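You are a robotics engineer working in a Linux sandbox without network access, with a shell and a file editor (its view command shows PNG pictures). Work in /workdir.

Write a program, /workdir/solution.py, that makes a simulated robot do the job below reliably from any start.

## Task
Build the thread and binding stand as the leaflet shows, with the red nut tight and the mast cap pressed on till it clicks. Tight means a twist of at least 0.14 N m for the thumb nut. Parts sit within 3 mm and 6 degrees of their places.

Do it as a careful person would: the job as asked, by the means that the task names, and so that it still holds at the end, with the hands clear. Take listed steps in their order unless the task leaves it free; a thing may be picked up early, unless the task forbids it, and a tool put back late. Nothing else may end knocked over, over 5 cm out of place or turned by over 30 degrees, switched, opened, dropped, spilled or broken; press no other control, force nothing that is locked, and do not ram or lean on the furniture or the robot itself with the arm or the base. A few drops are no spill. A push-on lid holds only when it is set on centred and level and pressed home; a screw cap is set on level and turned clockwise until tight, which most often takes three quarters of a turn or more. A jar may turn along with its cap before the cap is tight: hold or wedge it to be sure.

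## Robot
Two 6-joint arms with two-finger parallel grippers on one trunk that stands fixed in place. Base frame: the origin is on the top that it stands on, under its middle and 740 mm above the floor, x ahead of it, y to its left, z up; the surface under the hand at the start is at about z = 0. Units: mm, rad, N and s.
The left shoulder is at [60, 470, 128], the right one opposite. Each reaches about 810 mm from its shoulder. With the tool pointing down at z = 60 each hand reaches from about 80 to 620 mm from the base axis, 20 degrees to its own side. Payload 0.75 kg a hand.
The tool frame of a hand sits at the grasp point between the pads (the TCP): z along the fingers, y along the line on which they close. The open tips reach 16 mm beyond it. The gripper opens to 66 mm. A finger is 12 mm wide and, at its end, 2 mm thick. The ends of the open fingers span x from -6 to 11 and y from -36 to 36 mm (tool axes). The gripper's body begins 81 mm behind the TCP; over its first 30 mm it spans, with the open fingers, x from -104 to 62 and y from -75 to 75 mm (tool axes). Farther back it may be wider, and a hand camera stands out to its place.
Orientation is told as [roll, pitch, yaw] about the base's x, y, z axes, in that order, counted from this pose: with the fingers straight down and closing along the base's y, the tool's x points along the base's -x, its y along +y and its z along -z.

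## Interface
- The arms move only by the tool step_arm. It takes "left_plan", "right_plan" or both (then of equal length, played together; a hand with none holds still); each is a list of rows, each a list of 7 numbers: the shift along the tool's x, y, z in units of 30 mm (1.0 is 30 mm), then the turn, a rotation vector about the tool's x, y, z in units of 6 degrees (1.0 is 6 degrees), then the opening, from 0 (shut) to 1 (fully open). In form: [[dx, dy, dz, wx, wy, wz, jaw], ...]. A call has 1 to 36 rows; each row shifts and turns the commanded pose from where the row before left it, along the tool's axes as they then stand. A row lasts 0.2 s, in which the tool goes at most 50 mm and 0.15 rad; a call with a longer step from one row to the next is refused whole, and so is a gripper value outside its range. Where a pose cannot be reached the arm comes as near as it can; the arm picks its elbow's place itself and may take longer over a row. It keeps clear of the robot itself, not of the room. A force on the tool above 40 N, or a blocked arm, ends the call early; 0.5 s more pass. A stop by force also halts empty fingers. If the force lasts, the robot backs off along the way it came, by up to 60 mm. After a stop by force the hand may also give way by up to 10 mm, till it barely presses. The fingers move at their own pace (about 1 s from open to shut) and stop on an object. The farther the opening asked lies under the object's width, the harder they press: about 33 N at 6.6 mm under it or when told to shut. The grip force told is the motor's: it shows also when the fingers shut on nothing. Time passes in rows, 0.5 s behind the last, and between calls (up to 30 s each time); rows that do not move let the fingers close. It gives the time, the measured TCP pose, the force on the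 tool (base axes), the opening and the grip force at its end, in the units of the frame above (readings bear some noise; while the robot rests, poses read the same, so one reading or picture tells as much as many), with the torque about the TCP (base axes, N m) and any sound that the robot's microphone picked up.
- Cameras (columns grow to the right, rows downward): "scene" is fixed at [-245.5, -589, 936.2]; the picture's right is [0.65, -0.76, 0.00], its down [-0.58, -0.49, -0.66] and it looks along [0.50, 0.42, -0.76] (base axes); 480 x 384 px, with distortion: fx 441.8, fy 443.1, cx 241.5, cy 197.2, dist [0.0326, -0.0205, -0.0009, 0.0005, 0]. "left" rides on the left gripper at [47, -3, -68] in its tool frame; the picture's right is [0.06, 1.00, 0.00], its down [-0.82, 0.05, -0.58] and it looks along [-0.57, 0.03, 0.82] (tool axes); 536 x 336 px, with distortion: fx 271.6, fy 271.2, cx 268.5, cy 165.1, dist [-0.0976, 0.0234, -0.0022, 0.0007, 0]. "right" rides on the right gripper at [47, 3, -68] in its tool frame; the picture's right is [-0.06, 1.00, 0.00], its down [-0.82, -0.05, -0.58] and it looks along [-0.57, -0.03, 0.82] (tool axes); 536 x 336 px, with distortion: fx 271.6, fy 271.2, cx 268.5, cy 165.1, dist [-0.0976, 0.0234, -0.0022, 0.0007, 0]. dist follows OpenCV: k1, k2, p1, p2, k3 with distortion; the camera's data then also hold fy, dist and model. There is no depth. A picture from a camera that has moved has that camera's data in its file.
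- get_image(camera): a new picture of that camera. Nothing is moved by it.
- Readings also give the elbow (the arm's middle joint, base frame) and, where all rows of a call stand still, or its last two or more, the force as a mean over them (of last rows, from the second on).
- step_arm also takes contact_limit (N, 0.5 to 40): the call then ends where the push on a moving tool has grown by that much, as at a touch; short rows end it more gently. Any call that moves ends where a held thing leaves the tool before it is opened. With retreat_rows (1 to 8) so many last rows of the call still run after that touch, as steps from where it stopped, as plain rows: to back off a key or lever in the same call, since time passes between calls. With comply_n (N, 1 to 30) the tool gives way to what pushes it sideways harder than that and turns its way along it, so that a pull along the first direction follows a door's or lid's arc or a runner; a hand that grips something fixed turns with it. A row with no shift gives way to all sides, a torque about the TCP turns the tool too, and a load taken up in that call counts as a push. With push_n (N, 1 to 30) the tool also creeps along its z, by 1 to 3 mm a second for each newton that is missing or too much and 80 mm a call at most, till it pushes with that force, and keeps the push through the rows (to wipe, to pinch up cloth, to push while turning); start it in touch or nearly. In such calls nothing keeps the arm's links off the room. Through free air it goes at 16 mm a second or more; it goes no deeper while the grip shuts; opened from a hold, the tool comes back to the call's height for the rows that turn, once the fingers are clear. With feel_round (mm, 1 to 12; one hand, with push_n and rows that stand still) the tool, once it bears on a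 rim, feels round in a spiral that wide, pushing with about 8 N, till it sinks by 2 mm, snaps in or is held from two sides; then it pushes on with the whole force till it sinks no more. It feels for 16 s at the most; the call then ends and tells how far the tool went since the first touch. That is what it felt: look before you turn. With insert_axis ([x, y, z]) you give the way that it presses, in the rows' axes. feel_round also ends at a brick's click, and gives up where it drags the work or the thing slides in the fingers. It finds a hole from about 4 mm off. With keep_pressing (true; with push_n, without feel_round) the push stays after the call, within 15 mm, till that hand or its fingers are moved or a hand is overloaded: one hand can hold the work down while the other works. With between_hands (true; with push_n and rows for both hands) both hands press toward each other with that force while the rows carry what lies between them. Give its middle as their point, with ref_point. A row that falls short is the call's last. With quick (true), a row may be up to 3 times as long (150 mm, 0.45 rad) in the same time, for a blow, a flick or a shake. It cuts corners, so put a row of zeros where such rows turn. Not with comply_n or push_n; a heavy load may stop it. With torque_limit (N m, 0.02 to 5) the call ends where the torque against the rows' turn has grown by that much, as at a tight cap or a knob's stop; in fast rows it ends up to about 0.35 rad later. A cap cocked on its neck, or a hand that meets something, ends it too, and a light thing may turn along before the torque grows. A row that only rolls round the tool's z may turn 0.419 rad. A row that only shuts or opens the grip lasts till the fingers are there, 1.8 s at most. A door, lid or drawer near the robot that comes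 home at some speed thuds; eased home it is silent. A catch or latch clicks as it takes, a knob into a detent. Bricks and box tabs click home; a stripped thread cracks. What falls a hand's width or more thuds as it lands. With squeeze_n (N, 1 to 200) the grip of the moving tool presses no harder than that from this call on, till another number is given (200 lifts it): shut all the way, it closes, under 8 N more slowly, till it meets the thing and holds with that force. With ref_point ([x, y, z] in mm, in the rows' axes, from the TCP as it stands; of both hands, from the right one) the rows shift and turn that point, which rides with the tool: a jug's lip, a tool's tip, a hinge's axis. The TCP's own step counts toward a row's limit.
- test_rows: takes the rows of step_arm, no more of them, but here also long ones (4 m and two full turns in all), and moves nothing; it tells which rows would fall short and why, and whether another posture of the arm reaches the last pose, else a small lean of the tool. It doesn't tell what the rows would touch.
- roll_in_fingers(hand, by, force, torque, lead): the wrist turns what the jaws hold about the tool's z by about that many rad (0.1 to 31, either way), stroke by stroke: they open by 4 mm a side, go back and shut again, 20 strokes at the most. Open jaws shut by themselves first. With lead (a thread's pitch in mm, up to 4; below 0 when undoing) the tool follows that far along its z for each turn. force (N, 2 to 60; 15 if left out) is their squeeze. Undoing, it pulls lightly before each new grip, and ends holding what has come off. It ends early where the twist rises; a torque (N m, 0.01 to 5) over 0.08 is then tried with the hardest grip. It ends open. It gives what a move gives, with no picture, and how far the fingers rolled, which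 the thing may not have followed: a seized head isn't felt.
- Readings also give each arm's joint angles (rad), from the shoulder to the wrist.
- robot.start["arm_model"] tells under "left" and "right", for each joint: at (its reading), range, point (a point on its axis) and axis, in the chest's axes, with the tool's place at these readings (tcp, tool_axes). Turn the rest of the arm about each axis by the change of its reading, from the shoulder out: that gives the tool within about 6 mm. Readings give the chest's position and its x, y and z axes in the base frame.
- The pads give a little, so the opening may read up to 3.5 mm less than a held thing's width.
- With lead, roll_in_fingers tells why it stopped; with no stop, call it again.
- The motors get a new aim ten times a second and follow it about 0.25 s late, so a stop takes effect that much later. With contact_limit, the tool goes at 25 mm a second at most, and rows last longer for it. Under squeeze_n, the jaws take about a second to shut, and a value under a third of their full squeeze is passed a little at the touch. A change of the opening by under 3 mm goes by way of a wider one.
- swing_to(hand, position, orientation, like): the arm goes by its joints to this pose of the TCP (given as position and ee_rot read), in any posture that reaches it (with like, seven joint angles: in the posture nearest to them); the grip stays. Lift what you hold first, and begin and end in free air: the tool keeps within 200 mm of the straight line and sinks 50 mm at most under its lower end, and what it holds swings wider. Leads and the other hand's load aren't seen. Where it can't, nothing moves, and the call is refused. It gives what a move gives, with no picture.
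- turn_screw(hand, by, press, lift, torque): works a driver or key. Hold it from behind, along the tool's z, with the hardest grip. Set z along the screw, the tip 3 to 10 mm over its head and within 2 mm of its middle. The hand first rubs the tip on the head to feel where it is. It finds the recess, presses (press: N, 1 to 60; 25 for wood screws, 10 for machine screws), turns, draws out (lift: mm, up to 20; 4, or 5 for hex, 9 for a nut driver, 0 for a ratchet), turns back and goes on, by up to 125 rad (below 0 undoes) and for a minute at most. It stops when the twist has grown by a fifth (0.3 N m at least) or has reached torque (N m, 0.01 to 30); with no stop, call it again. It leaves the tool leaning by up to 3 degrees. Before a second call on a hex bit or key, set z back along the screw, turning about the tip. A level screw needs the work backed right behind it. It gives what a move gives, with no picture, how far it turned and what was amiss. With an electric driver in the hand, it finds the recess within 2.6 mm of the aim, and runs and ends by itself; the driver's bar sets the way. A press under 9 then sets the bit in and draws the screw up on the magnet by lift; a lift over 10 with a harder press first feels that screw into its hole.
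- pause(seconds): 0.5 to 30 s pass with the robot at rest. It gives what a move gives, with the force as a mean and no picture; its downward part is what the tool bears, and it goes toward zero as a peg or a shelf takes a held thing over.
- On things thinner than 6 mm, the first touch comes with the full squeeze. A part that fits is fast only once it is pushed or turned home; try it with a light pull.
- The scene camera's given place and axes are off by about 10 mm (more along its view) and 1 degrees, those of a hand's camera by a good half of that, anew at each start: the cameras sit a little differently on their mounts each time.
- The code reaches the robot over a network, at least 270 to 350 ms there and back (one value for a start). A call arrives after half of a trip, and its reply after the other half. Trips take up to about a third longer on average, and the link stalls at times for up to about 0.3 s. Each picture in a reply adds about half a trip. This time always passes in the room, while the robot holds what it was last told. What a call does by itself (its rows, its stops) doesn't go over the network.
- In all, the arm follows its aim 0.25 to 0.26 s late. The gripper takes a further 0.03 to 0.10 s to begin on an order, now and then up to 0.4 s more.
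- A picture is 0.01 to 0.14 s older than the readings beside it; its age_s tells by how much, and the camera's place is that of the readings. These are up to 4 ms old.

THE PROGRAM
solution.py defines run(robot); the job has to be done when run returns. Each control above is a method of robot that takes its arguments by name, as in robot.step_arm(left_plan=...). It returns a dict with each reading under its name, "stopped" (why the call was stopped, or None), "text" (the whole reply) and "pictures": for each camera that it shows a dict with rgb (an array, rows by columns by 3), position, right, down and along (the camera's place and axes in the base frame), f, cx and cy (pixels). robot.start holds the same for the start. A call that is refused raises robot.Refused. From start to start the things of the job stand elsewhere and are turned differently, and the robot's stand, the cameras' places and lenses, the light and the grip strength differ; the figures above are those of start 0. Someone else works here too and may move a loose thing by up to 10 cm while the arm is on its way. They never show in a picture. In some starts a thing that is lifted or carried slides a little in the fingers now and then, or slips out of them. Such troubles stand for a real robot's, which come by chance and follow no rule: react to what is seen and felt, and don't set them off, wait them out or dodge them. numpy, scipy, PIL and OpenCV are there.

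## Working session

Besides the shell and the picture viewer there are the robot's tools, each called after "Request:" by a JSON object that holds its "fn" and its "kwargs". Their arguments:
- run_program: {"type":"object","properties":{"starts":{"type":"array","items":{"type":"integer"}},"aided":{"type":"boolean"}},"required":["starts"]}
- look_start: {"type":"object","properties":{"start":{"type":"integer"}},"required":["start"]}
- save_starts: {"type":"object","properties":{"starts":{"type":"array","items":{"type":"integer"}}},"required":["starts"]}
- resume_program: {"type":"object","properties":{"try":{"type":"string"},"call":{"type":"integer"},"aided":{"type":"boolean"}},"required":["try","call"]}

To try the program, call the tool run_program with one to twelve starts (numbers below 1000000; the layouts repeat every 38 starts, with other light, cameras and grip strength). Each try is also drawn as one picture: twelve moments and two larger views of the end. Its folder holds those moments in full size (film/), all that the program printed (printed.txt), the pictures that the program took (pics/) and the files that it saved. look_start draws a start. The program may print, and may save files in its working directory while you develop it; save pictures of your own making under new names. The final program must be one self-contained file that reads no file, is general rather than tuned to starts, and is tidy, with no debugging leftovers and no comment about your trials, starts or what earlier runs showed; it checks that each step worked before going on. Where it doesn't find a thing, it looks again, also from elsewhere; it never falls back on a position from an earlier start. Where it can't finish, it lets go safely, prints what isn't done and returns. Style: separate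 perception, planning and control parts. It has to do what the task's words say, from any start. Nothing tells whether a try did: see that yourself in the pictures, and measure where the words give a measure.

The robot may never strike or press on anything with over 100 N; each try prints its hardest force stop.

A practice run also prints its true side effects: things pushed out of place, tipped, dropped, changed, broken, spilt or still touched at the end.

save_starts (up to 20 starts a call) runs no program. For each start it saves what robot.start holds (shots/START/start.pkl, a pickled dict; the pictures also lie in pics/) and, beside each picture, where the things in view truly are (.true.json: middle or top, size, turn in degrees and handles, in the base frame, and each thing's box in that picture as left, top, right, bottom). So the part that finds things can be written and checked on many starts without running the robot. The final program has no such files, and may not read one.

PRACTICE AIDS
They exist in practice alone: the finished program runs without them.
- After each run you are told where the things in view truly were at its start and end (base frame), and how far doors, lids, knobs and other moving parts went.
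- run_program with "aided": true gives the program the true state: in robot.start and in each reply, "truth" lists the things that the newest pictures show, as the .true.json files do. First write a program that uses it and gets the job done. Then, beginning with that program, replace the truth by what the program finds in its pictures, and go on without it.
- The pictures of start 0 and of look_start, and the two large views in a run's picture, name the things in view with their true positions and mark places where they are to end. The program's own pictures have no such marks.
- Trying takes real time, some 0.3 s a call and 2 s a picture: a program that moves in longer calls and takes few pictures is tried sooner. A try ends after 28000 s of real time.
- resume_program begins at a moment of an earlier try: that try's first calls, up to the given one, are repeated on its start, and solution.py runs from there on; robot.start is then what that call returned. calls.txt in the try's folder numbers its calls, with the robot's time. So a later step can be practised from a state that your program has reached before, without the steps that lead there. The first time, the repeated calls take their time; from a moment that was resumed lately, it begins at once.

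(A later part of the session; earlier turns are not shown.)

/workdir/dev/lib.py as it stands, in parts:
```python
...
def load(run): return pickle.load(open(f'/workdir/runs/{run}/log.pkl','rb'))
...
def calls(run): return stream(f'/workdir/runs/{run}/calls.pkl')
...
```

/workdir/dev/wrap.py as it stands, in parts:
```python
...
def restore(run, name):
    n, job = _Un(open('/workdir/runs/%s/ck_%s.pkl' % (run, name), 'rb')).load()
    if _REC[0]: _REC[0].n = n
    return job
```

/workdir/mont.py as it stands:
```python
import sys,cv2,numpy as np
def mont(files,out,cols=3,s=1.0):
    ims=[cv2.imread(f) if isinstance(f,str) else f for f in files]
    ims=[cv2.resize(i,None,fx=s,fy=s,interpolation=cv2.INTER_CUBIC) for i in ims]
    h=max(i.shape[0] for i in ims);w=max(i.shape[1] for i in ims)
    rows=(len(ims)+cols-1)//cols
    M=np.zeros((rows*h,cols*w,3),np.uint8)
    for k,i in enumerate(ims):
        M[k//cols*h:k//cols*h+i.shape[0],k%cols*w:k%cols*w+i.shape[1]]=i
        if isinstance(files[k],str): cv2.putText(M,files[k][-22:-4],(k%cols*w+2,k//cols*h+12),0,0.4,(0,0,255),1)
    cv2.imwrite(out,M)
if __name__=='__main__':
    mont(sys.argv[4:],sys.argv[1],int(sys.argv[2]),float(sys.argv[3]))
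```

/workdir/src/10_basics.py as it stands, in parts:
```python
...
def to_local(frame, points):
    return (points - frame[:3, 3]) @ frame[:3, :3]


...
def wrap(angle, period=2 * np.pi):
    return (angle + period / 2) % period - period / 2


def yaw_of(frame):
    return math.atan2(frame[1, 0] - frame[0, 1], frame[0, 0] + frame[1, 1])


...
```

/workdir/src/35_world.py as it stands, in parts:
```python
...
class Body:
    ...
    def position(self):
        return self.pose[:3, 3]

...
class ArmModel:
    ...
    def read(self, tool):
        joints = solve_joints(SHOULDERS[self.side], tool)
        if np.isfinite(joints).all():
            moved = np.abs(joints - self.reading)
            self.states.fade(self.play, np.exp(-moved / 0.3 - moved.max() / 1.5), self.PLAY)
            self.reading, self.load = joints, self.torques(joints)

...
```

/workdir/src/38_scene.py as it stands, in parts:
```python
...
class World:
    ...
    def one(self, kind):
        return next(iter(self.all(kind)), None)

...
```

```bash
cd /workdir && for r in 020_start4 020_start7; do echo == $r; sed -n '/===== 18/,$p' runs/$r/trace.txt | grep -v 'look' | cut -c1-170 | tail -42; done; for r in 020_start5 020_start13; do echo == $r; sed -n '/===== 15/,$p' runs/$r/trace.txt | grep -v '   move\|TEXT' | cut -c1-200 | tail -28; done
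```

```text
== 020_start4
126    move right 2 err [ 0.18 -0.01  3.68] F [8.1, 12.5, 7.9] 17.2
127    move right 2 err [0.27 0.09 5.28] F [7.8, 13.0, 6.7] 17.2
128    move right 2 err [ 0.07 -0.1   6.7 ] F [7.3, 12.2, 8.6] 17.2
129 down cap [  0.24  -0.41 261.65] [-0.24 -0.09] 8.6
130    move right 3 err [ 0.7   0.49 -2.69] F [-5.5, -10.8, -7.8] 17.2
131    move right 4 err [-0.41  1.01  0.06] F [7.8, 14.5, 6.3] 17.2
132    move right 3 err [-1.    1.57 -1.37] F [-7.1, -11.6, -7.5] 17.2
133    move right 4 err [ 0.42 -0.18 -1.02] F [7.4, 14.7, 7.1] 17.2
134    move right 2 err [ 0.61 -0.17  1.96] F [7.8, 13.1, 5.5] 17.2
135    move right 2 err [ 0.9  -0.16  1.96] F [7.3, 14.1, 6.4] 17.2
136    move right 2 err [ 0.71 -0.65  3.58] F [7.9, 13.9, 7.0] 17.2
137    move right 2 err [ 0.7  -0.94  5.  ] F [7.7, 12.9, 7.9] 17.2
138    move right 3 err [ 0.68 -1.1  12.54] F [6.7, 11.1, 9.6] 17.2
139    move right 2 err [-0.01 -2.1   8.35] F [4.9, 9.2, 6.1] 17.2
140    move right 2 err [ 0.27 -1.78 10.36] F [6.9, 10.5, 8.1] 17.2
141    move right 2 err [ 0.66 -1.56 13.07] F [6.1, 11.2, 9.1] 17.2
142 down cap [  0.29  -0.6  254.05] [0.61 1.21] 9.1
142 CHECKPOINT cap cpu 70.902
143    move right 2 err [ 0.45 -1.7  15.05] F [4.5, 7.7, 8.1] 17.2
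144 cap [  0.1   -0.9  253.99] 8.1 [343.89  35.34 276.12] ['stopped', 'text', 'time_s', 'chest position', 'chest axes', 'pictures']
145    move right 2 err [ 0.25 -2.43 16.71] F [5.1, 9.1, 11.6] 17.2
146 cap [ -0.18  -1.74 253.61] 11.6 [343.7   34.61 275.79] ['stopped', 'text', 'time_s', 'chest position', 'chest axes', 'pictures']
147    move right 2 err [ 0.45 -2.06 18.67] F [4.2, 7.3, 10.8] 17.2
148 cap [ -0.1   -1.53 253.6 ] 10.8 [343.9   35.01 275.81] ['stopped', 'text', 'time_s', 'chest position', 'chest axes', 'pictures']
149    move right 2 err [ 0.54 -1.67 20.16] F [3.9, 8.2, 11.7] 17.2
150 cap [ -0.16  -1.39 253.07] 11.7 [344.04  35.38 275.31] ['stopped', 'text', 'time_s', 'chest position', 'chest axes', 'pictures']
151    move right 2 err [ 0.28 -2.19 22.09] F [5.2, 6.7, 12.0] 17.2
152 cap [ -0.46  -2.03 252.89] 12.0 [343.76  34.85 275.19] ['stopped', 'text', 'time_s', 'chest position', 'chest axes', 'pictures']
153    move right 2 err [ 0.01 -2.54 23.55] F [4.2, 8.1, 13.8] 17.2
154 cap [ -0.79  -2.44 252.29] 13.8 [343.51  34.5  274.66] ['stopped', 'text', 'time_s', 'chest position', 'chest axes', 'heard', 'pictures']
155    move right 2 err [ 0.05 -2.48 25.52] F [4.1, 7.7, 13.6] 17.2
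156 cap [ -0.75  -2.3  252.23] 13.6 [343.53  34.58 274.64] ['stopped', 'text', 'time_s', 'chest position', 'chest axes', 'pictures']
157    move right 2 err [ 0.08 -1.92 27.48] F [2.9, 5.2, 14.0] 17.2
158 cap [ -0.7   -1.83 252.23] 14.0 [343.56  35.16 274.64] ['stopped', 'text', 'time_s', 'chest position', 'chest axes', 'pictures']
159    move right 2 err [ 0.29 -1.42 29.39] F [4.5, 5.1, 14.0] 17.2
160 cap [ -0.5   -1.32 252.31] 14.0 [343.77  35.68 274.62] ['stopped', 'text', 'time_s', 'chest position', 'chest axes', 'pictures']
161    move right 2 err [ 0.41 -1.5  31.27] F [3.5, 8.3, 17.1] 17.2
162 cap [ -0.42  -1.43 252.28] 17.1 [343.86  35.62 274.5 ] ['stopped', 'text', 'time_s', 'chest position', 'chest axes', 'pictures']
163    move right 2 err [-1.07 -1.92  0.31] F [4.0, 7.1, 0.0] 17.2
165    move right 7 err [-0.34 -0.49  1.06] F [2.1, 2.8, -3.2] 27.8
166 placed cap True [  0.62  81.89 252.71] [-0.19  0.22]
166 CHECKPOINT 19 cpu 78.226
== 020_start7
140    move right 18 err [-1.86  0.65  0.96] F [-4.2, -5.9, -3.6] 65.9
141 lined [-1.46  1.23 12.35] [ 0.26 -1.42]
142    move right 17 err [-0.16  1.03 -0.3 ] F [0.4, -1.0, 2.7] 65.9
143 lined [-2.92  1.32 10.85] [ 0.81 -3.18]
144    move left 4 err [-1.03 -0.44  3.32] F [7.0, -9.3, 5.6] 16.5
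145    move left 3 err [ 0.07 -0.19 -1.3 ] F [-5.0, 7.1, -4.7] 16.5
146    move left 4 err [ 1.15 -0.5  -0.82] F [5.8, -9.1, 4.9] 16.5
147    move left 3 err [ 0.18  0.12 -1.29] F [-0.2, -0.2, -4.7] 16.5
148    move left 4 err [-0.51  0.32  2.67] F [5.0, -7.9, 3.7] 16.5
149    move left 2 err [-0.31  0.46  1.77] F [6.1, -7.8, 4.3] 16.5
150    move left 2 err [-0.28  0.37  1.97] F [5.2, -7.6, 5.2] 16.5
151    move left 2 err [-0.45  0.19  1.77] F [4.7, -7.2, 4.2] 16.5
152    move left 2 err [-0.32  0.11  2.14] F [5.5, -7.9, 6.0] 16.5
153    move left 2 err [-0.18  0.02  4.56] F [5.7, -7.8, 6.4] 16.5
154    move left 2 err [-0.72  0.05  6.75] F [4.8, -7.3, 7.7] 16.5
155    move left 2 err [-0.48 -0.14  9.15] F [5.1, -5.9, 9.2] 16.5
156 down cap [  0.01  -0.47 254.89] [-0.3  -0.46] 9.2
156 CHECKPOINT cap cpu 76.251
157    move left 2 err [-0.35 -0.02 11.36] F [5.3, -5.8, 9.5] 16.5
158 cap [ -0.06  -0.25 254.8 ] 9.5 [329.62  81.63 276.24] ['stopped', 'text', 'time_s', 'chest position', 'chest axes', 'pictures']
159    move left 2 err [-0.22 -0.05 13.07] F [3.9, -5.6, 10.4] 16.5
160 cap [ -0.02  -0.11 254.54] 10.4 [329.8   81.59 276.05] ['stopped', 'text', 'time_s', 'chest position', 'chest axes', 'pictures']
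161    move left 2 err [-0.07 -0.21 14.89] F [4.6, -5.6, 11.6] 16.5
162 cap [  0.07  -0.05 254.3 ] 11.6 [329.94  81.43 275.87] ['stopped', 'text', 'time_s', 'chest position', 'chest axes', 'pictures']
163    move left 2 err [-0.3   0.16 16.26] F [4.0, -5.6, 13.2] 16.5
164 cap [ -0.79   1.73 252.12] 13.2 [329.64  81.81 275.17] ['stopped', 'text', 'time_s', 'chest position', 'chest axes', 'pictures']
165    move left 2 err [-0.22  0.23 18.04] F [3.5, -4.6, 13.2] 16.5
166 cap [ -0.53   1.66 252.03] 13.2 [329.76  81.83 275.04] ['stopped', 'text', 'time_s', 'chest position', 'chest axes', 'pictures']
167    move left 2 err [ 0.23 -0.16 20.07] F [3.2, -3.6, 15.4] 16.5
168 cap [  0.     1.06 252.04] 15.4 [330.22  81.44 275.05] ['stopped', 'text', 'time_s', 'chest position', 'chest axes', 'pictures']
169    move left 2 err [ 0.38 -0.53 21.94] F [4.0, -3.3, 15.7] 16.5
170 cap [  0.24   0.54 251.87] 15.7 [330.37  81.07 274.92] ['stopped', 'text', 'time_s', 'chest position', 'chest axes', 'pictures']
171    move left 2 err [ 0.12 -0.21 23.82] F [3.2, -3.6, 16.6] 16.5
172 cap [  0.1    0.67 251.74] 16.6 [330.11  81.38 274.81] ['stopped', 'text', 'time_s', 'chest position', 'chest axes', 'pictures']
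173    move left 2 err [ 0.38 -0.89 25.8 ] F [3.5, -4.1, 18.7] 16.5
174 cap [  0.51  -0.2  251.69] 18.7 [330.38  80.71 274.8 ] ['stopped', 'text', 'time_s', 'chest position', 'chest axes', 'pictures']
175    move left 2 err [ 0.59 -0.89 27.71] F [2.5, -4.1, 20.4] 16.5
176 cap [  0.74  -0.35 251.58] 20.4 [330.59  80.7  274.72] ['stopped', 'text', 'time_s', 'chest position', 'chest axes', 'pictures']
177    move left 2 err [-0.46 -0.47  0.18] F [5.9, -6.9, 5.6] 16.5
179    move left 7 err [-1.2  -0.54 -0.85] F [-0.6, -0.4, -5.3] 27.1
180 placed cap True [ -0.    84.24 254.82] [-0.03 -0.06]
180 CHECKPOINT 19 cpu 83.097
== 020_start5
221    look right 4 failed [] [] nut [-2.24  0.06 23.43] [-9.5   0.06]
223    look right 6 failed [] [] nut [-2.26  0.05 23.48] [-9.48  0.15]
231    look right 9 failed [] []
231 carry right -1.388 [209.4 -42.9   0. ] 20.5 0.0 False
233    look right 7 failed [] []
235    look right 5 failed [] []
239    look right 4 failed [] [] nut [-3.01  0.11 22.41] [ 0.07 -0.23]
241    look right 7 failed [] [] nut [-3.07  0.1  22.46] [ 0.11 -0.24]
244    look left 8 failed [] [] nut [ 0.43  0.22 18.54] [ 0.82 -1.07]
244 lined [-2.09 -2.45 16.86] [ 0.3  -1.06]
246    look left 6 failed [] [] nut [ 0.4   0.16 18.63] [ 1.15 -0.66]
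246 lined [-2.47 -2.6  15.75] [-0.14 -0.92]
253    look left 4 failed [] [] nut [ 0.38  0.2  18.6 ] [ 1.31 -0.81]
253 nut [ 0.08 -0.18 93.96] 10.2 [ 334.77 -170.09  112.52]
253 CHECKPOINT nut cpu 109.649
254 ROLL time_s: 519.2|left_position: [377.1, -44.4, 168.2]|left_ee_rot: [0.044, -0.857, -1.89]|left_ft_force: [-1.5, 0.9, 1.0]|left_mean force: [-1.8, 1.81, 0.32]|left_ft_torque: [0.01, -0.06, 0.05]|
255    look left 4 failed [] []
255 nut True [-0.11 -0.04 93.22] [ 333.98 -170.14  111.89]
256 ROLL time_s: 565.0|left_position: [377.3, -44.4, 166.7]|left_ee_rot: [0.039, -0.857, -1.886]|left_ft_force: [-1.1, 0.2, 0.2]|left_mean force: [-0.3, 0.47, 0.0]|left_ft_torque: [0.02, -0.02, 0.01]|
257    look left 4 failed [] []
257 nut True [-0.   -0.35 91.85] [ 335.18 -170.77  111.47]
258 ROLL time_s: 624.4|left_position: [377.1, -44.3, 166.1]|left_ee_rot: [0.039, -0.857, -1.886]|left_ft_force: [-0.6, -0.1, -0.3]|left_mean force: [0.13, -0.13, -0.02]|left_ft_torque: [-0.01, 0.0, 0.
259    look left 4 failed [] []
259 nut True [ 0.12 -0.34 89.88] [ 334.69 -170.03  109.9 ]
260 ROLL time_s: 707.0|left_position: [377.1, -44.3, 166.0]|left_ee_rot: [0.039, -0.857, -1.886]|left_ft_force: [0.7, -0.1, -0.5]|left_mean force: [0.0, 0.07, 0.08]|left_ft_torque: [-0.04, -0.03, 0.04
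261    look left 4 failed [] []
261 nut True [ 0.39 -0.44 86.11] [ 334.14 -170.41  108.43]
261 CHECKPOINT 16 cpu 112.517
== 020_start13
262    look right 3 failed [] [] nut [-4.38 -0.31 20.93] [ 0.21 -0.34]
264    look right 9 failed [] [] nut [-4.33 -0.35 20.96] [ 0.03 -0.27]
267    look left 8 failed [] [] nut [-0.73 -0.28 17.93] [ 1.4  -0.79]
267 lined [-1.06 -3.14 15.87] [-0.38 -1.34]
269    look left 10 failed [] [] nut [-0.87 -0.29 17.84] [ 2.  -0.4]
269 lined [-2.95 -2.24 14.18] [-0.44 -1.73]
274    look left 9 failed [] [] nut [-1.02 -0.31 17.83] [ 2.87 -0.09]
274 nut [ 0.06  0.07 93.61] 11.3 [342.   -19.65 111.51]
274 CHECKPOINT nut cpu 117.504
275 ROLL time_s: 601.5|left_position: [432.9, 131.8, 214.1]|left_ee_rot: [-0.028, -0.677, -2.065]|left_ft_force: [-0.9, 0.7, -0.1]|left_ft_torque: [0.01, 0.01, -0.05]|left_opening: 65.8|left_gripper_f
276    look left 8 failed [] []
276 nut True [-1.42 -0.6  92.28] [342.38 -19.01 111.47]
277 ROLL time_s: 643.6|left_position: [433.4, 131.7, 213.2]|left_ee_rot: [-0.029, -0.679, -2.065]|left_ft_force: [-0.2, 0.4, 0.9]|left_ft_torque: [0.02, 0.02, 0.01]|left_opening: 65.8|left_gripper_for
278    look left 8 failed [] []
278 nut True [-1.03 -0.95 92.03] [343.38 -19.25 161.38]
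279 ROLL time_s: 650.7|left_position: [433.4, 131.7, 213.1]|left_ee_rot: [-0.029, -0.679, -2.065]|left_ft_force: [0.0, 0.8, 0.3]|left_mean force: [-0.49, 0.28, -0.17]|left_ft_torque: [0.01, 0.02, 0.03
280    look left 8 failed [] []
280 nut True [-0.91 -1.12 92.  ] [344.2  -18.66 162.49]
281 ROLL time_s: 654.6|left_position: [433.4, 131.7, 213.1]|left_ee_rot: [-0.029, -0.679, -2.065]|left_ft_force: [0.2, -0.1, 0.1]|left_mean force: [-0.25, 0.23, -0.04]|left_ft_torque: [-0.03, -0.03, 0
282    look left 8 failed [] []
282 nut True [-0.88 -1.15 91.95] [344.11 -18.67 162.8 ]
283 ROLL time_s: 658.8|left_position: [433.4, 131.7, 213.0]|left_ee_rot: [-0.029, -0.679, -2.065]|left_ft_force: [-0.9, -0.5, 0.6]|left_mean force: [-0.11, -0.01, -0.04]|left_ft_torque: [0.0, 0.0, 0.0
284    look left 8 failed [] []
284 nut True [-0.88 -1.16 91.95] [343.9  -18.78 163.2 ]
285 ROLL time_s: 662.8|left_position: [433.4, 131.7, 213.0]|left_ee_rot: [-0.029, -0.679, -2.065]|left_ft_force: [-0.9, -0.3, -0.6]|left_mean force: [-0.12, -0.07, 0.13]|left_ft_torque: [-0.01, 0.0, -
286    look left 8 failed [] []
286 nut True [-0.83 -1.2  91.95] [343.9  -18.68 163.4 ]
286 CHECKPOINT 16 cpu 124.583
```

```bash
cd /workdir && python - <<'E'
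exec(open('/workdir/dev/lib.py').read())
for run in ('020_start5','020_start13'):
    print(run)
    for n,nm,k,r in calls(run):
        if nm=='roll_in_fingers':
            h=k['hand']; print(n,k,r['time_s'],r['stopped'],r.get('fingers rolled'),r.get('strokes'),r[h+'_position'],r[h+'_ee_rot'],r[h+'_ft_force'],r[h+'_opening'],r[h+'_joint angles'],r.get('heard'))
            print('    ',[l for l in r['text'].split('\n') if l[:4] not in ('left','righ','ches','time')])
heard={}
for run in sorted(glob.glob('runs/0[12]*')):
    try:
        for n,nm,k,r in calls(run[5:]):
            if r.get('heard'): heard.setdefault(str(r['heard']),[]).append((run[5:],n))
    except FileNotFoundError: pass
print(heard)
E
ls runs/020_start5 | grep -v '^o_' | head -30
```

```text
020_start5
254 {'hand': 'right', 'by': 3, 'lead': 1.25, 'torque': 0.25} 519.2 None 3.002 3 [342.3, -169.9, 111.8] [0.005, -0.063, -1.332] [2.6, 2.2, 0.3] 48.4 [0.843, 0.253, 0.0, 1.632, -0.058, 1.288, 2.19] None
     ['fingers rolled: 3.002', 'strokes: 3']
256 {'hand': 'right', 'by': 6.3, 'lead': 1.25, 'torque': 0.25} 565.0 None 6.301 4 [343.5, -170.4, 111.4] [0.01, -0.061, -1.375] [4.8, 5.8, 3.5] 66.4 [0.84, 0.253, 0.0, 1.634, -0.056, 1.285, 2.231] None
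     ['fingers rolled: 6.301', 'strokes: 4']
258 {'hand': 'right', 'by': 12, 'lead': 1.25, 'torque': 0.25} 624.4 None 12.008 5 [343.0, -169.9, 109.8] [-0.021, -0.057, -0.836] [2.9, 2.1, 1.5] 66.4 [0.841, 0.253, 0.0, 1.637, -0.056, 1.279, 1.693] None
     ['fingers rolled: 12.008', 'strokes: 5']
260 {'hand': 'right', 'by': 31, 'lead': 1.25, 'torque': 0.25} 707.0 the twist at the wrist rose to the torque asked for 16.598 7 [342.5, -170.3, 108.4] [-0.037, -0.059, -0.654] [-1.1, -1.6, 0.4] 66.4 [0.845, 0.257, 0.0, 1.639, -0.063, 1.279, 1.518] None
     ['fingers rolled: 16.598', 'strokes: 7', 'stopped: the twist at the wrist rose to the torque asked for']
020_start13
275 {'hand': 'right', 'by': 3, 'lead': 1.25, 'torque': 0.25} 601.5 the arm has no room for the strokes 2.67 5 [342.6, -22.4, 112.3] [0.021, -0.066, -2.042] [-3.2, -3.9, -0.2] 30.3 [1.018, 0.717, 0.0, 0.866, -0.026, 1.623, 3.058] None
     ['fingers rolled: 2.67', 'strokes: 5', 'stopped: the arm has no room for the strokes']
277 {'hand': 'right', 'by': 6.3, 'lead': 1.25, 'torque': 0.25} 643.6 the force on the tool changed by as much as was asked; the commanded pose is now the measured one 0.559 1 [343.2, -22.4, 162.3] [-0.042, -0.067, -1.077] [-4.0, -7.5, -4.1] 65.7 [1.019, 0.752, 0.0, 0.635, -0.037, 1.822, 2.089] None
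     ['stopped: the force on the tool changed by as much as was asked; the commanded pose is now the measured one', 'fingers rolled: 0.559', 'strokes: 1']
279 {'hand': 'right', 'by': 12, 'lead': 1.25, 'torque': 0.25} 650.7 the jaws are shut, and hold nothing 0.0 0 [344.0, -21.8, 163.4] [-0.035, -0.066, -1.077] [-2.4, -4.0, -3.0] 0.0 [1.021, 0.75, 0.0, 0.634, -0.04, 1.82, 2.089] None
     ['fingers rolled: 0.0', 'strokes: 0', 'stopped: the jaws are shut, and hold nothing']
281 {'hand': 'right', 'by': 31, 'lead': 1.25, 'torque': 0.25} 654.6 the jaws are shut, and hold nothing 0.0 0 [343.9, -21.8, 163.7] [-0.035, -0.065, -1.077] [2.6, 3.7, -0.5] 0.0 [1.021, 0.75, 0.0, 0.634, -0.04, 1.82, 2.089] None
     ['fingers rolled: 0.0', 'strokes: 0', 'stopped: the jaws are shut, and hold nothing']
283 {'hand': 'right', 'by': 31, 'lead': 1.25, 'torque': 0.25} 658.8 the jaws are shut, and hold nothing 0.0 0 [343.7, -21.9, 164.1] [-0.033, -0.065, -1.077] [2.1, 2.9, 0.4] 0.0 [1.021, 0.749, 0.0, 0.634, -0.04, 1.82, 2.089] None
     ['fingers rolled: 0.0', 'strokes: 0', 'stopped: the jaws are shut, and hold nothing']
285 {'hand': 'right', 'by': 31, 'lead': 1.25, 'torque': 0.25} 662.8 the jaws are shut, and hold nothing 0.0 0 [343.7, -21.8, 164.3] [-0.033, -0.065, -1.077] [1.9, 2.3, 0.7] 0.0 [1.021, 0.749, 0.0, 0.634, -0.04, 1.82, 2.089] None
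     ['fingers rolled: 0.0', 'strokes: 0', 'stopped: the jaws are shut, and hold nothing']
{'snap': [('020_start4', 153)]}
calls.pkl
calls.txt
ck_0.pkl
ck_11.pkl
ck_12.pkl
ck_13.pkl
ck_14.pkl
ck_15.pkl
ck_16.pkl
ck_nut.pkl
film
film.png
moves.pkl
pics
printed.txt
solution.py
trace.txt
```

```bash
cd /workdir && python - <<'E'
exec(open('/workdir/dev/lib.py').read()); exec(open('/workdir/dev/wrap.py').read()); note=print
import os
for run in sorted(glob.glob('runs/0[12]*')):
    if os.path.exists(run+'/ck_0.pkl'):
        try: job=restore(run[5:],'0')
        except Exception as e: continue
        w=job.world; b=w.one('base'); 
        print(run, b.position[:2], [ (k,to_local(b.pose,w.one(k).position)[:2], round(yaw_of(w.one(k).pose),2)) for k in ('rack','leaflet') if w.one(k)])
for s in range(38):
    T={}
    for f in glob.glob(f'/workdir/shots/{s}/pics/*.true.json'):
        for t in json.load(open(f))['things']: T[t['name']]=t
    print(s,[(k,np.round(T[k]['centre'][:2])) for k in T if 'mast' in k or 'base' in k or 'pin' in k])
E
```

```text
runs/017_start0 [291.68 -48.47] [('rack', array([116.51, 185.62]), -0.01), ('leaflet', array([238.5 , -91.07]), -0.08)]
runs/017_start1 [337.04  -0.14] [('rack', array([124.57, 203.5 ]), 0.09), ('leaflet', array([233.73, -82.73]), 0.0)]
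runs/018_start0 [290.92 -50.16] [('rack', array([116.31, 185.59]), -0.02), ('leaflet', array([234.72, -93.23]), -0.08)]
runs/018_start1 [332.02  -0.08] [('rack', array([135.49, 202.73]), -0.0), ('leaflet', array([228.1 , -89.63]), 0.12)]
runs/018_start2 [289.29  49.4 ] [('rack', array([118.5 , 162.62]), 0.16), ('leaflet', array([ 255.18, -100.74]), 0.0)]
runs/018_start3 [ 336.9  -149.09] [('rack', array([108.65, 156.97]), 0.05), ('leaflet', array([242.72, -96.86]), 0.12)]
runs/019_start0 [293.63 -49.91] [('rack', array([116.8 , 185.53]), -0.02), ('leaflet', array([246.85, -88.77]), -0.04)]
runs/019_start1 [336.6    1.05] [('rack', array([134.63, 202.82]), -0.01), ('leaflet', array([223.81, -74.82]), 0.12)]
runs/019_start13 [339.43 106.02] [('rack', array([139.8 , 206.02]), 0.22), ('leaflet', array([ 229.27, -133.27]), 0.0)]
runs/019_start3 [ 336.89 -147.72] [('rack', array([108.61, 157.06]), 0.05), ('leaflet', array([ 242.61, -118.31]), 0.0)]
runs/019_start4 [345.56 -41.05] [('rack', array([107.94, 197.17]), 0.09), ('leaflet', array([ 248.18, -102.08]), 0.04)]
runs/019_start5 [333.6  -49.51] [('rack', array([128.29, 203.62]), -0.15), ('leaflet', array([236.35, -95.62]), -0.08)]
runs/019_start7 [329.63  -4.45] [('rack', array([132.77, 170.53]), 0.43), ('leaflet', array([246.23, -93.31]), 0.04)]
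runs/019_start9 [339.35  96.7 ] [('rack', array([137.08, 190.37]), -0.0), ('leaflet', array([ 246.02, -156.11]), 0.0)]
runs/020_start13 [341.34 103.33] [('rack', array([137.58, 205.78]), 0.24), ('leaflet', array([ 228.07, -134.33]), 0.08)]
runs/020_start4 [345.84 -41.25] [('rack', array([107.94, 197.25]), 0.09), ('leaflet', array([ 247.9 , -101.87]), 0.04)]
runs/020_start5 [333.51 -49.59] [('rack', array([128.3, 203.7]), -0.14), ('leaflet', array([ 236.49, -100.41]), -0.08)]
runs/020_start6 [331.43 -95.98] [('rack', array([195.96, 178.72]), -0.09), ('leaflet', array([253.23, -89.96]), 0.0)]
runs/020_start7 [329.41  -3.21] [('rack', array([132.99, 170.51]), 0.43), ('leaflet', array([246.47, -94.53]), 0.04)]
0 [('spool pin', array([405.,  42.])), ('square mast', array([405., 138.]))]
1 [('spool pin', array([475., 109.])), ('square mast', array([475., 205.]))]
2 [('spool pin', array([423., 120.])), ('square mast', array([409., 215.]))]
3 [('spool pin', array([452., -87.])), ('square mast', array([447.,   9.]))]
4 [('spool pin', array([455.,  54.])), ('square mast', array([447., 150.]))]
5 [('spool pin', array([454.,  61.])), ('square mast', array([469., 155.]))]
6 [('spool pin', array([526., -15.])), ('square mast', array([535.,  80.]))]
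7 [('spool pin', array([511.,  86.])), ('square mast', array([471., 173.]))]
8 [('spool pin', array([496., 108.])), ('square mast', array([451., 193.]))]
9 [('spool pin', array([475., 197.])), ('square mast', array([475., 293.]))]
10 [('spool pin', array([484.,  -2.])), ('square mast', array([435.,  80.]))]
11 [('spool pin', array([408., -11.])), ('square mast', array([418.,  84.]))]
12 [('spool pin', array([456.,  42.])), ('square mast', array([459., 138.]))]
13 [('spool pin', array([497., 214.])), ('square mast', array([478., 308.]))]
14 [('spool pin', array([479., 111.])), ('square mast', array([515., 200.]))]
15 [('spool pin', array([410.,  -7.])), ('square mast', array([414.,  89.]))]
16 [('spool pin', array([467.,  46.])), ('square mast', array([490., 140.]))]
17 [('spool pin', array([480., 114.])), ('square mast', array([480., 210.]))]
18 [('spool pin', array([480.,  -8.])), ('square mast', array([500.,  86.]))]
19 [('spool pin', array([480.,  23.])), ('square mast', array([475., 119.]))]
20 [('spool pin', array([479.,   6.])), ('square mast', array([462., 100.]))]
21 [('spool pin', array([500., 113.])), ('square mast', array([472., 205.]))]
22 [('spool pin', array([511.,   4.])), ('square mast', array([484.,  96.]))]
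23 [('spool pin', array([498.,  60.])), ('square mast', array([509., 155.]))]
24 [('spool pin', array([ 478., -100.])), ('square mast', array([481.,  -4.]))]
25 [('spool pin', array([446.,   3.])), ('square mast', array([406.,  90.]))]
26 [('spool pin', array([475.,  97.])), ('square mast', array([475., 193.]))]
27 [('spool pin', array([452., 108.])), ('square mast', array([470., 202.]))]
28 [('spool pin', array([475.,  47.])), ('square mast', array([475., 143.]))]
29 [('spool pin', array([534.,  22.])), ('square mast', array([498., 111.]))]
30 [('spool pin', array([523.,  67.])), ('square mast', array([540., 162.]))]
31 [('spool pin', array([469., 104.])), ('square mast', array([473., 200.]))]
32 [('spool pin', array([437.,  79.])), ('square mast', array([439., 175.]))]
33 [('spool pin', array([471.,  50.])), ('square mast', array([468., 146.]))]
34 [('spool pin', array([417., -62.])), ('square mast', array([387.,  29.]))]
35 [('spool pin', array([493., 101.])), ('square mast', array([478., 196.]))]
36 [('spool pin', array([445.,  63.])), ('square mast', array([410., 153.]))]
37 [('spool pin', array([475., 158.])), ('square mast', array([475., 254.]))]
```

View /workdir/runs/020_start13/film.png

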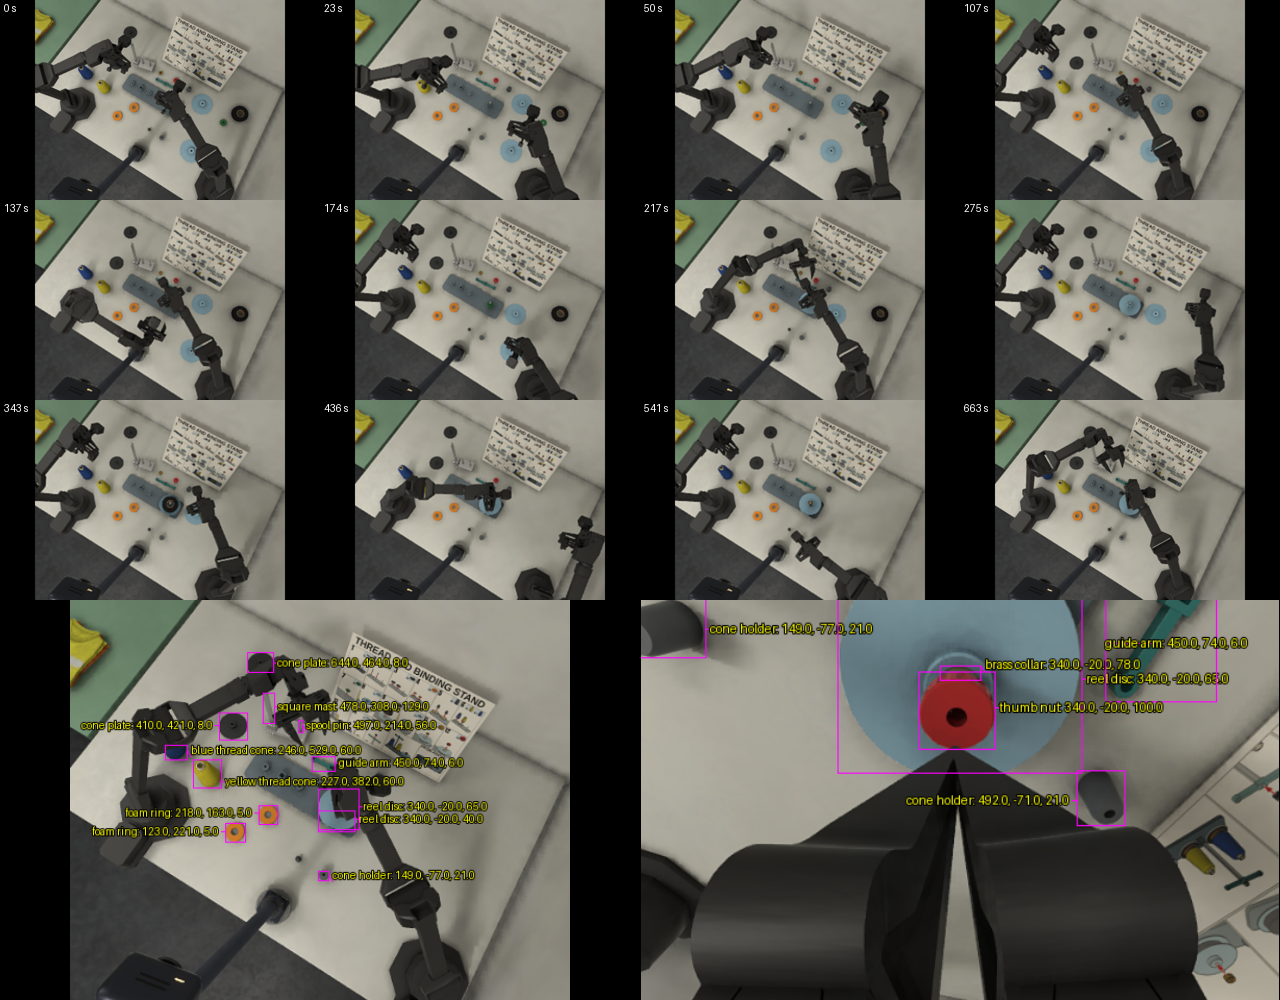

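```bash
cd /workdir && grep -h ' placed ' runs/01[7-9]*/trace.txt runs/020*/trace.txt | cut -d' ' -f3- | sort | cut -c1-90
```

```text
cap True [  0.55  83.2  254.26] [ 0.   -0.16]
cap True [  0.55  83.4  254.79] [ 0.02 -0.19]
cap True [  0.62  81.89 252.71] [-0.19  0.22]
cap True [  0.92  82.19 253.76] [-0.03  0.13]
cap True [ -0.    84.24 254.82] [-0.03 -0.06]
collar True [   0.09 -122.57   71.96] [ 0.09 -0.14]
collar True [   0.13 -122.41   71.89] [-0.    0.02]
disc True [   0.04 -122.63   56.22] [0.03 0.12]
disc True [   0.04 -122.7    31.18] [0.23 0.03]
disc True [   0.12 -122.65   31.44] [-0.06 -0.45]
disc True [   0.16 -122.73   31.53] [ 0.2  -0.07]
disc True [   0.16 -122.82   31.36] [-0.19 -0.32]
disc True [   0.26 -122.32   56.59] [0.09 0.09]
disc True [   0.29 -122.13   31.6 ] [ 0.18 -0.07]
felt True [   0.   -122.8    23.86] [-0.03  0.01]
felt True [   0.03 -122.98   24.13] [-0.01  0.09]
felt True [   0.07 -122.48   24.4 ] [ 0.18 -0.09]
felt True [   0.09 -122.51   23.94] [0.02 0.08]
felt True [   0.2  -122.23   24.14] [0.28 0.02]
foam True [  0.06 144.89  35.77] [-0.24  0.08]
foam True [ -0.06 145.01  35.83] [0.12 0.31]
foam True [ 0.32 20.04 36.82] [ 0.14 -0.06]
foam True [ 0.34 20.75 37.14] [-0.07  0.03]
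foam True [-0.18 20.33 35.74] [-0.31 -0.03]
guide True [  0.27  82.8  240.48] [-0.24  0.4 ]
guide True [  0.68  82.22 240.36] [-0.07 -0.01]
guide True [  0.7   82.99 240.44] [ 0.41 -0.34]
guide True [  0.85  82.74 240.48] [ 0.88 -0.19]
guide True [ -0.26  83.32 240.72] [-0.14  0.49]
holder True [  0.52 144.71  47.61] [ 0.17 -0.07]
holder True [ -0.08 144.58  48.09] [-0.21 -0.21]
holder True [ 0.56 19.93 48.55] [ 0.27 -0.28]
mast True [ 0.03 82.64 14.92] [-0.24 -0.11]
mast True [ 0.13 82.73 14.98] [-0.26 -0.05]
mast True [ 0.18 82.57 14.86] [ 0.11 -0.06]
mast True [ 0.51 82.79 14.89] [0.37 0.2 ]
mast True [ 0.53 82.78 14.93] [0.17 0.1 ]
pin True [  0.06 144.7   15.03] [ 0.25 -0.02]
pin True [  0.06 144.89  15.11] [0.2  0.09]
pin True [  0.08 144.76  14.97] [0.09 0.14]
pin True [  0.12 144.38  15.02] [ 0.3  -0.32]
pin True [  0.13 145.05  15.  ] [ 0.01 -0.05]
pin True [  0.15 144.72  15.03] [ 0.08 -0.09]
pin True [  0.21 144.76  15.01] [0.24 0.09]
pin True [ -0.02 144.67  15.03] [-0.05  0.09]
pin True [ 0.01 20.52 15.06] [ 0.16 -0.12]
pin True [ 0.01 20.7  15.08] [ 0.04 -0.03]
pin True [ 0.03 20.73 14.98] [0.08 0.  ]
pin True [ 0.08 20.64 15.01] [0.05 0.11]
pin True [ 0.08 20.77 15.07] [-0.08 -0.08]
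pin True [ 0.1  20.63 15.09] [0.11 0.09]
pin True [ 0.1  20.7  15.08] [-0.12 -0.01]
pin True [-0.09 20.78 15.12] [ 0.06 -0.06]
plate True [  0.04 144.59  33.92] [ 0.98 -0.25]
plate True [  0.1  145.02  33.63] [0.25 0.95]
plate True [  0.15 145.1   33.69] [-1.45  0.67]
plate True [  0.19 144.91  32.72] [0.02 0.05]
plate True [  0.27 145.05  33.23] [0.1  0.04]
plate True [ -0.04 144.92  33.35] [-0.71  1.12]
plate True [ 0.07 20.62 32.86] [-0.   -0.33]
plate True [ 0.18 20.4  32.72] [-0.01 -0.44]
plate True [ 0.22 20.66 32.35] [ 0.25 -0.26]
plate True [ 0.31 20.94 33.94] [ 0.93 -0.59]
plate True [-0.06 20.45 33.07] [0.09 0.11]
plate True [-0.09 20.52 32.71] [-0.08  0.01]
roll True [   0.03 -122.39   35.41] [0.15 0.2 ]
roll True [  -0.39 -122.85   35.45] [-0.06 -0.04]
yellow cone True [ 0.84 20.35 44.44] [ 0.17 -0.05]
```

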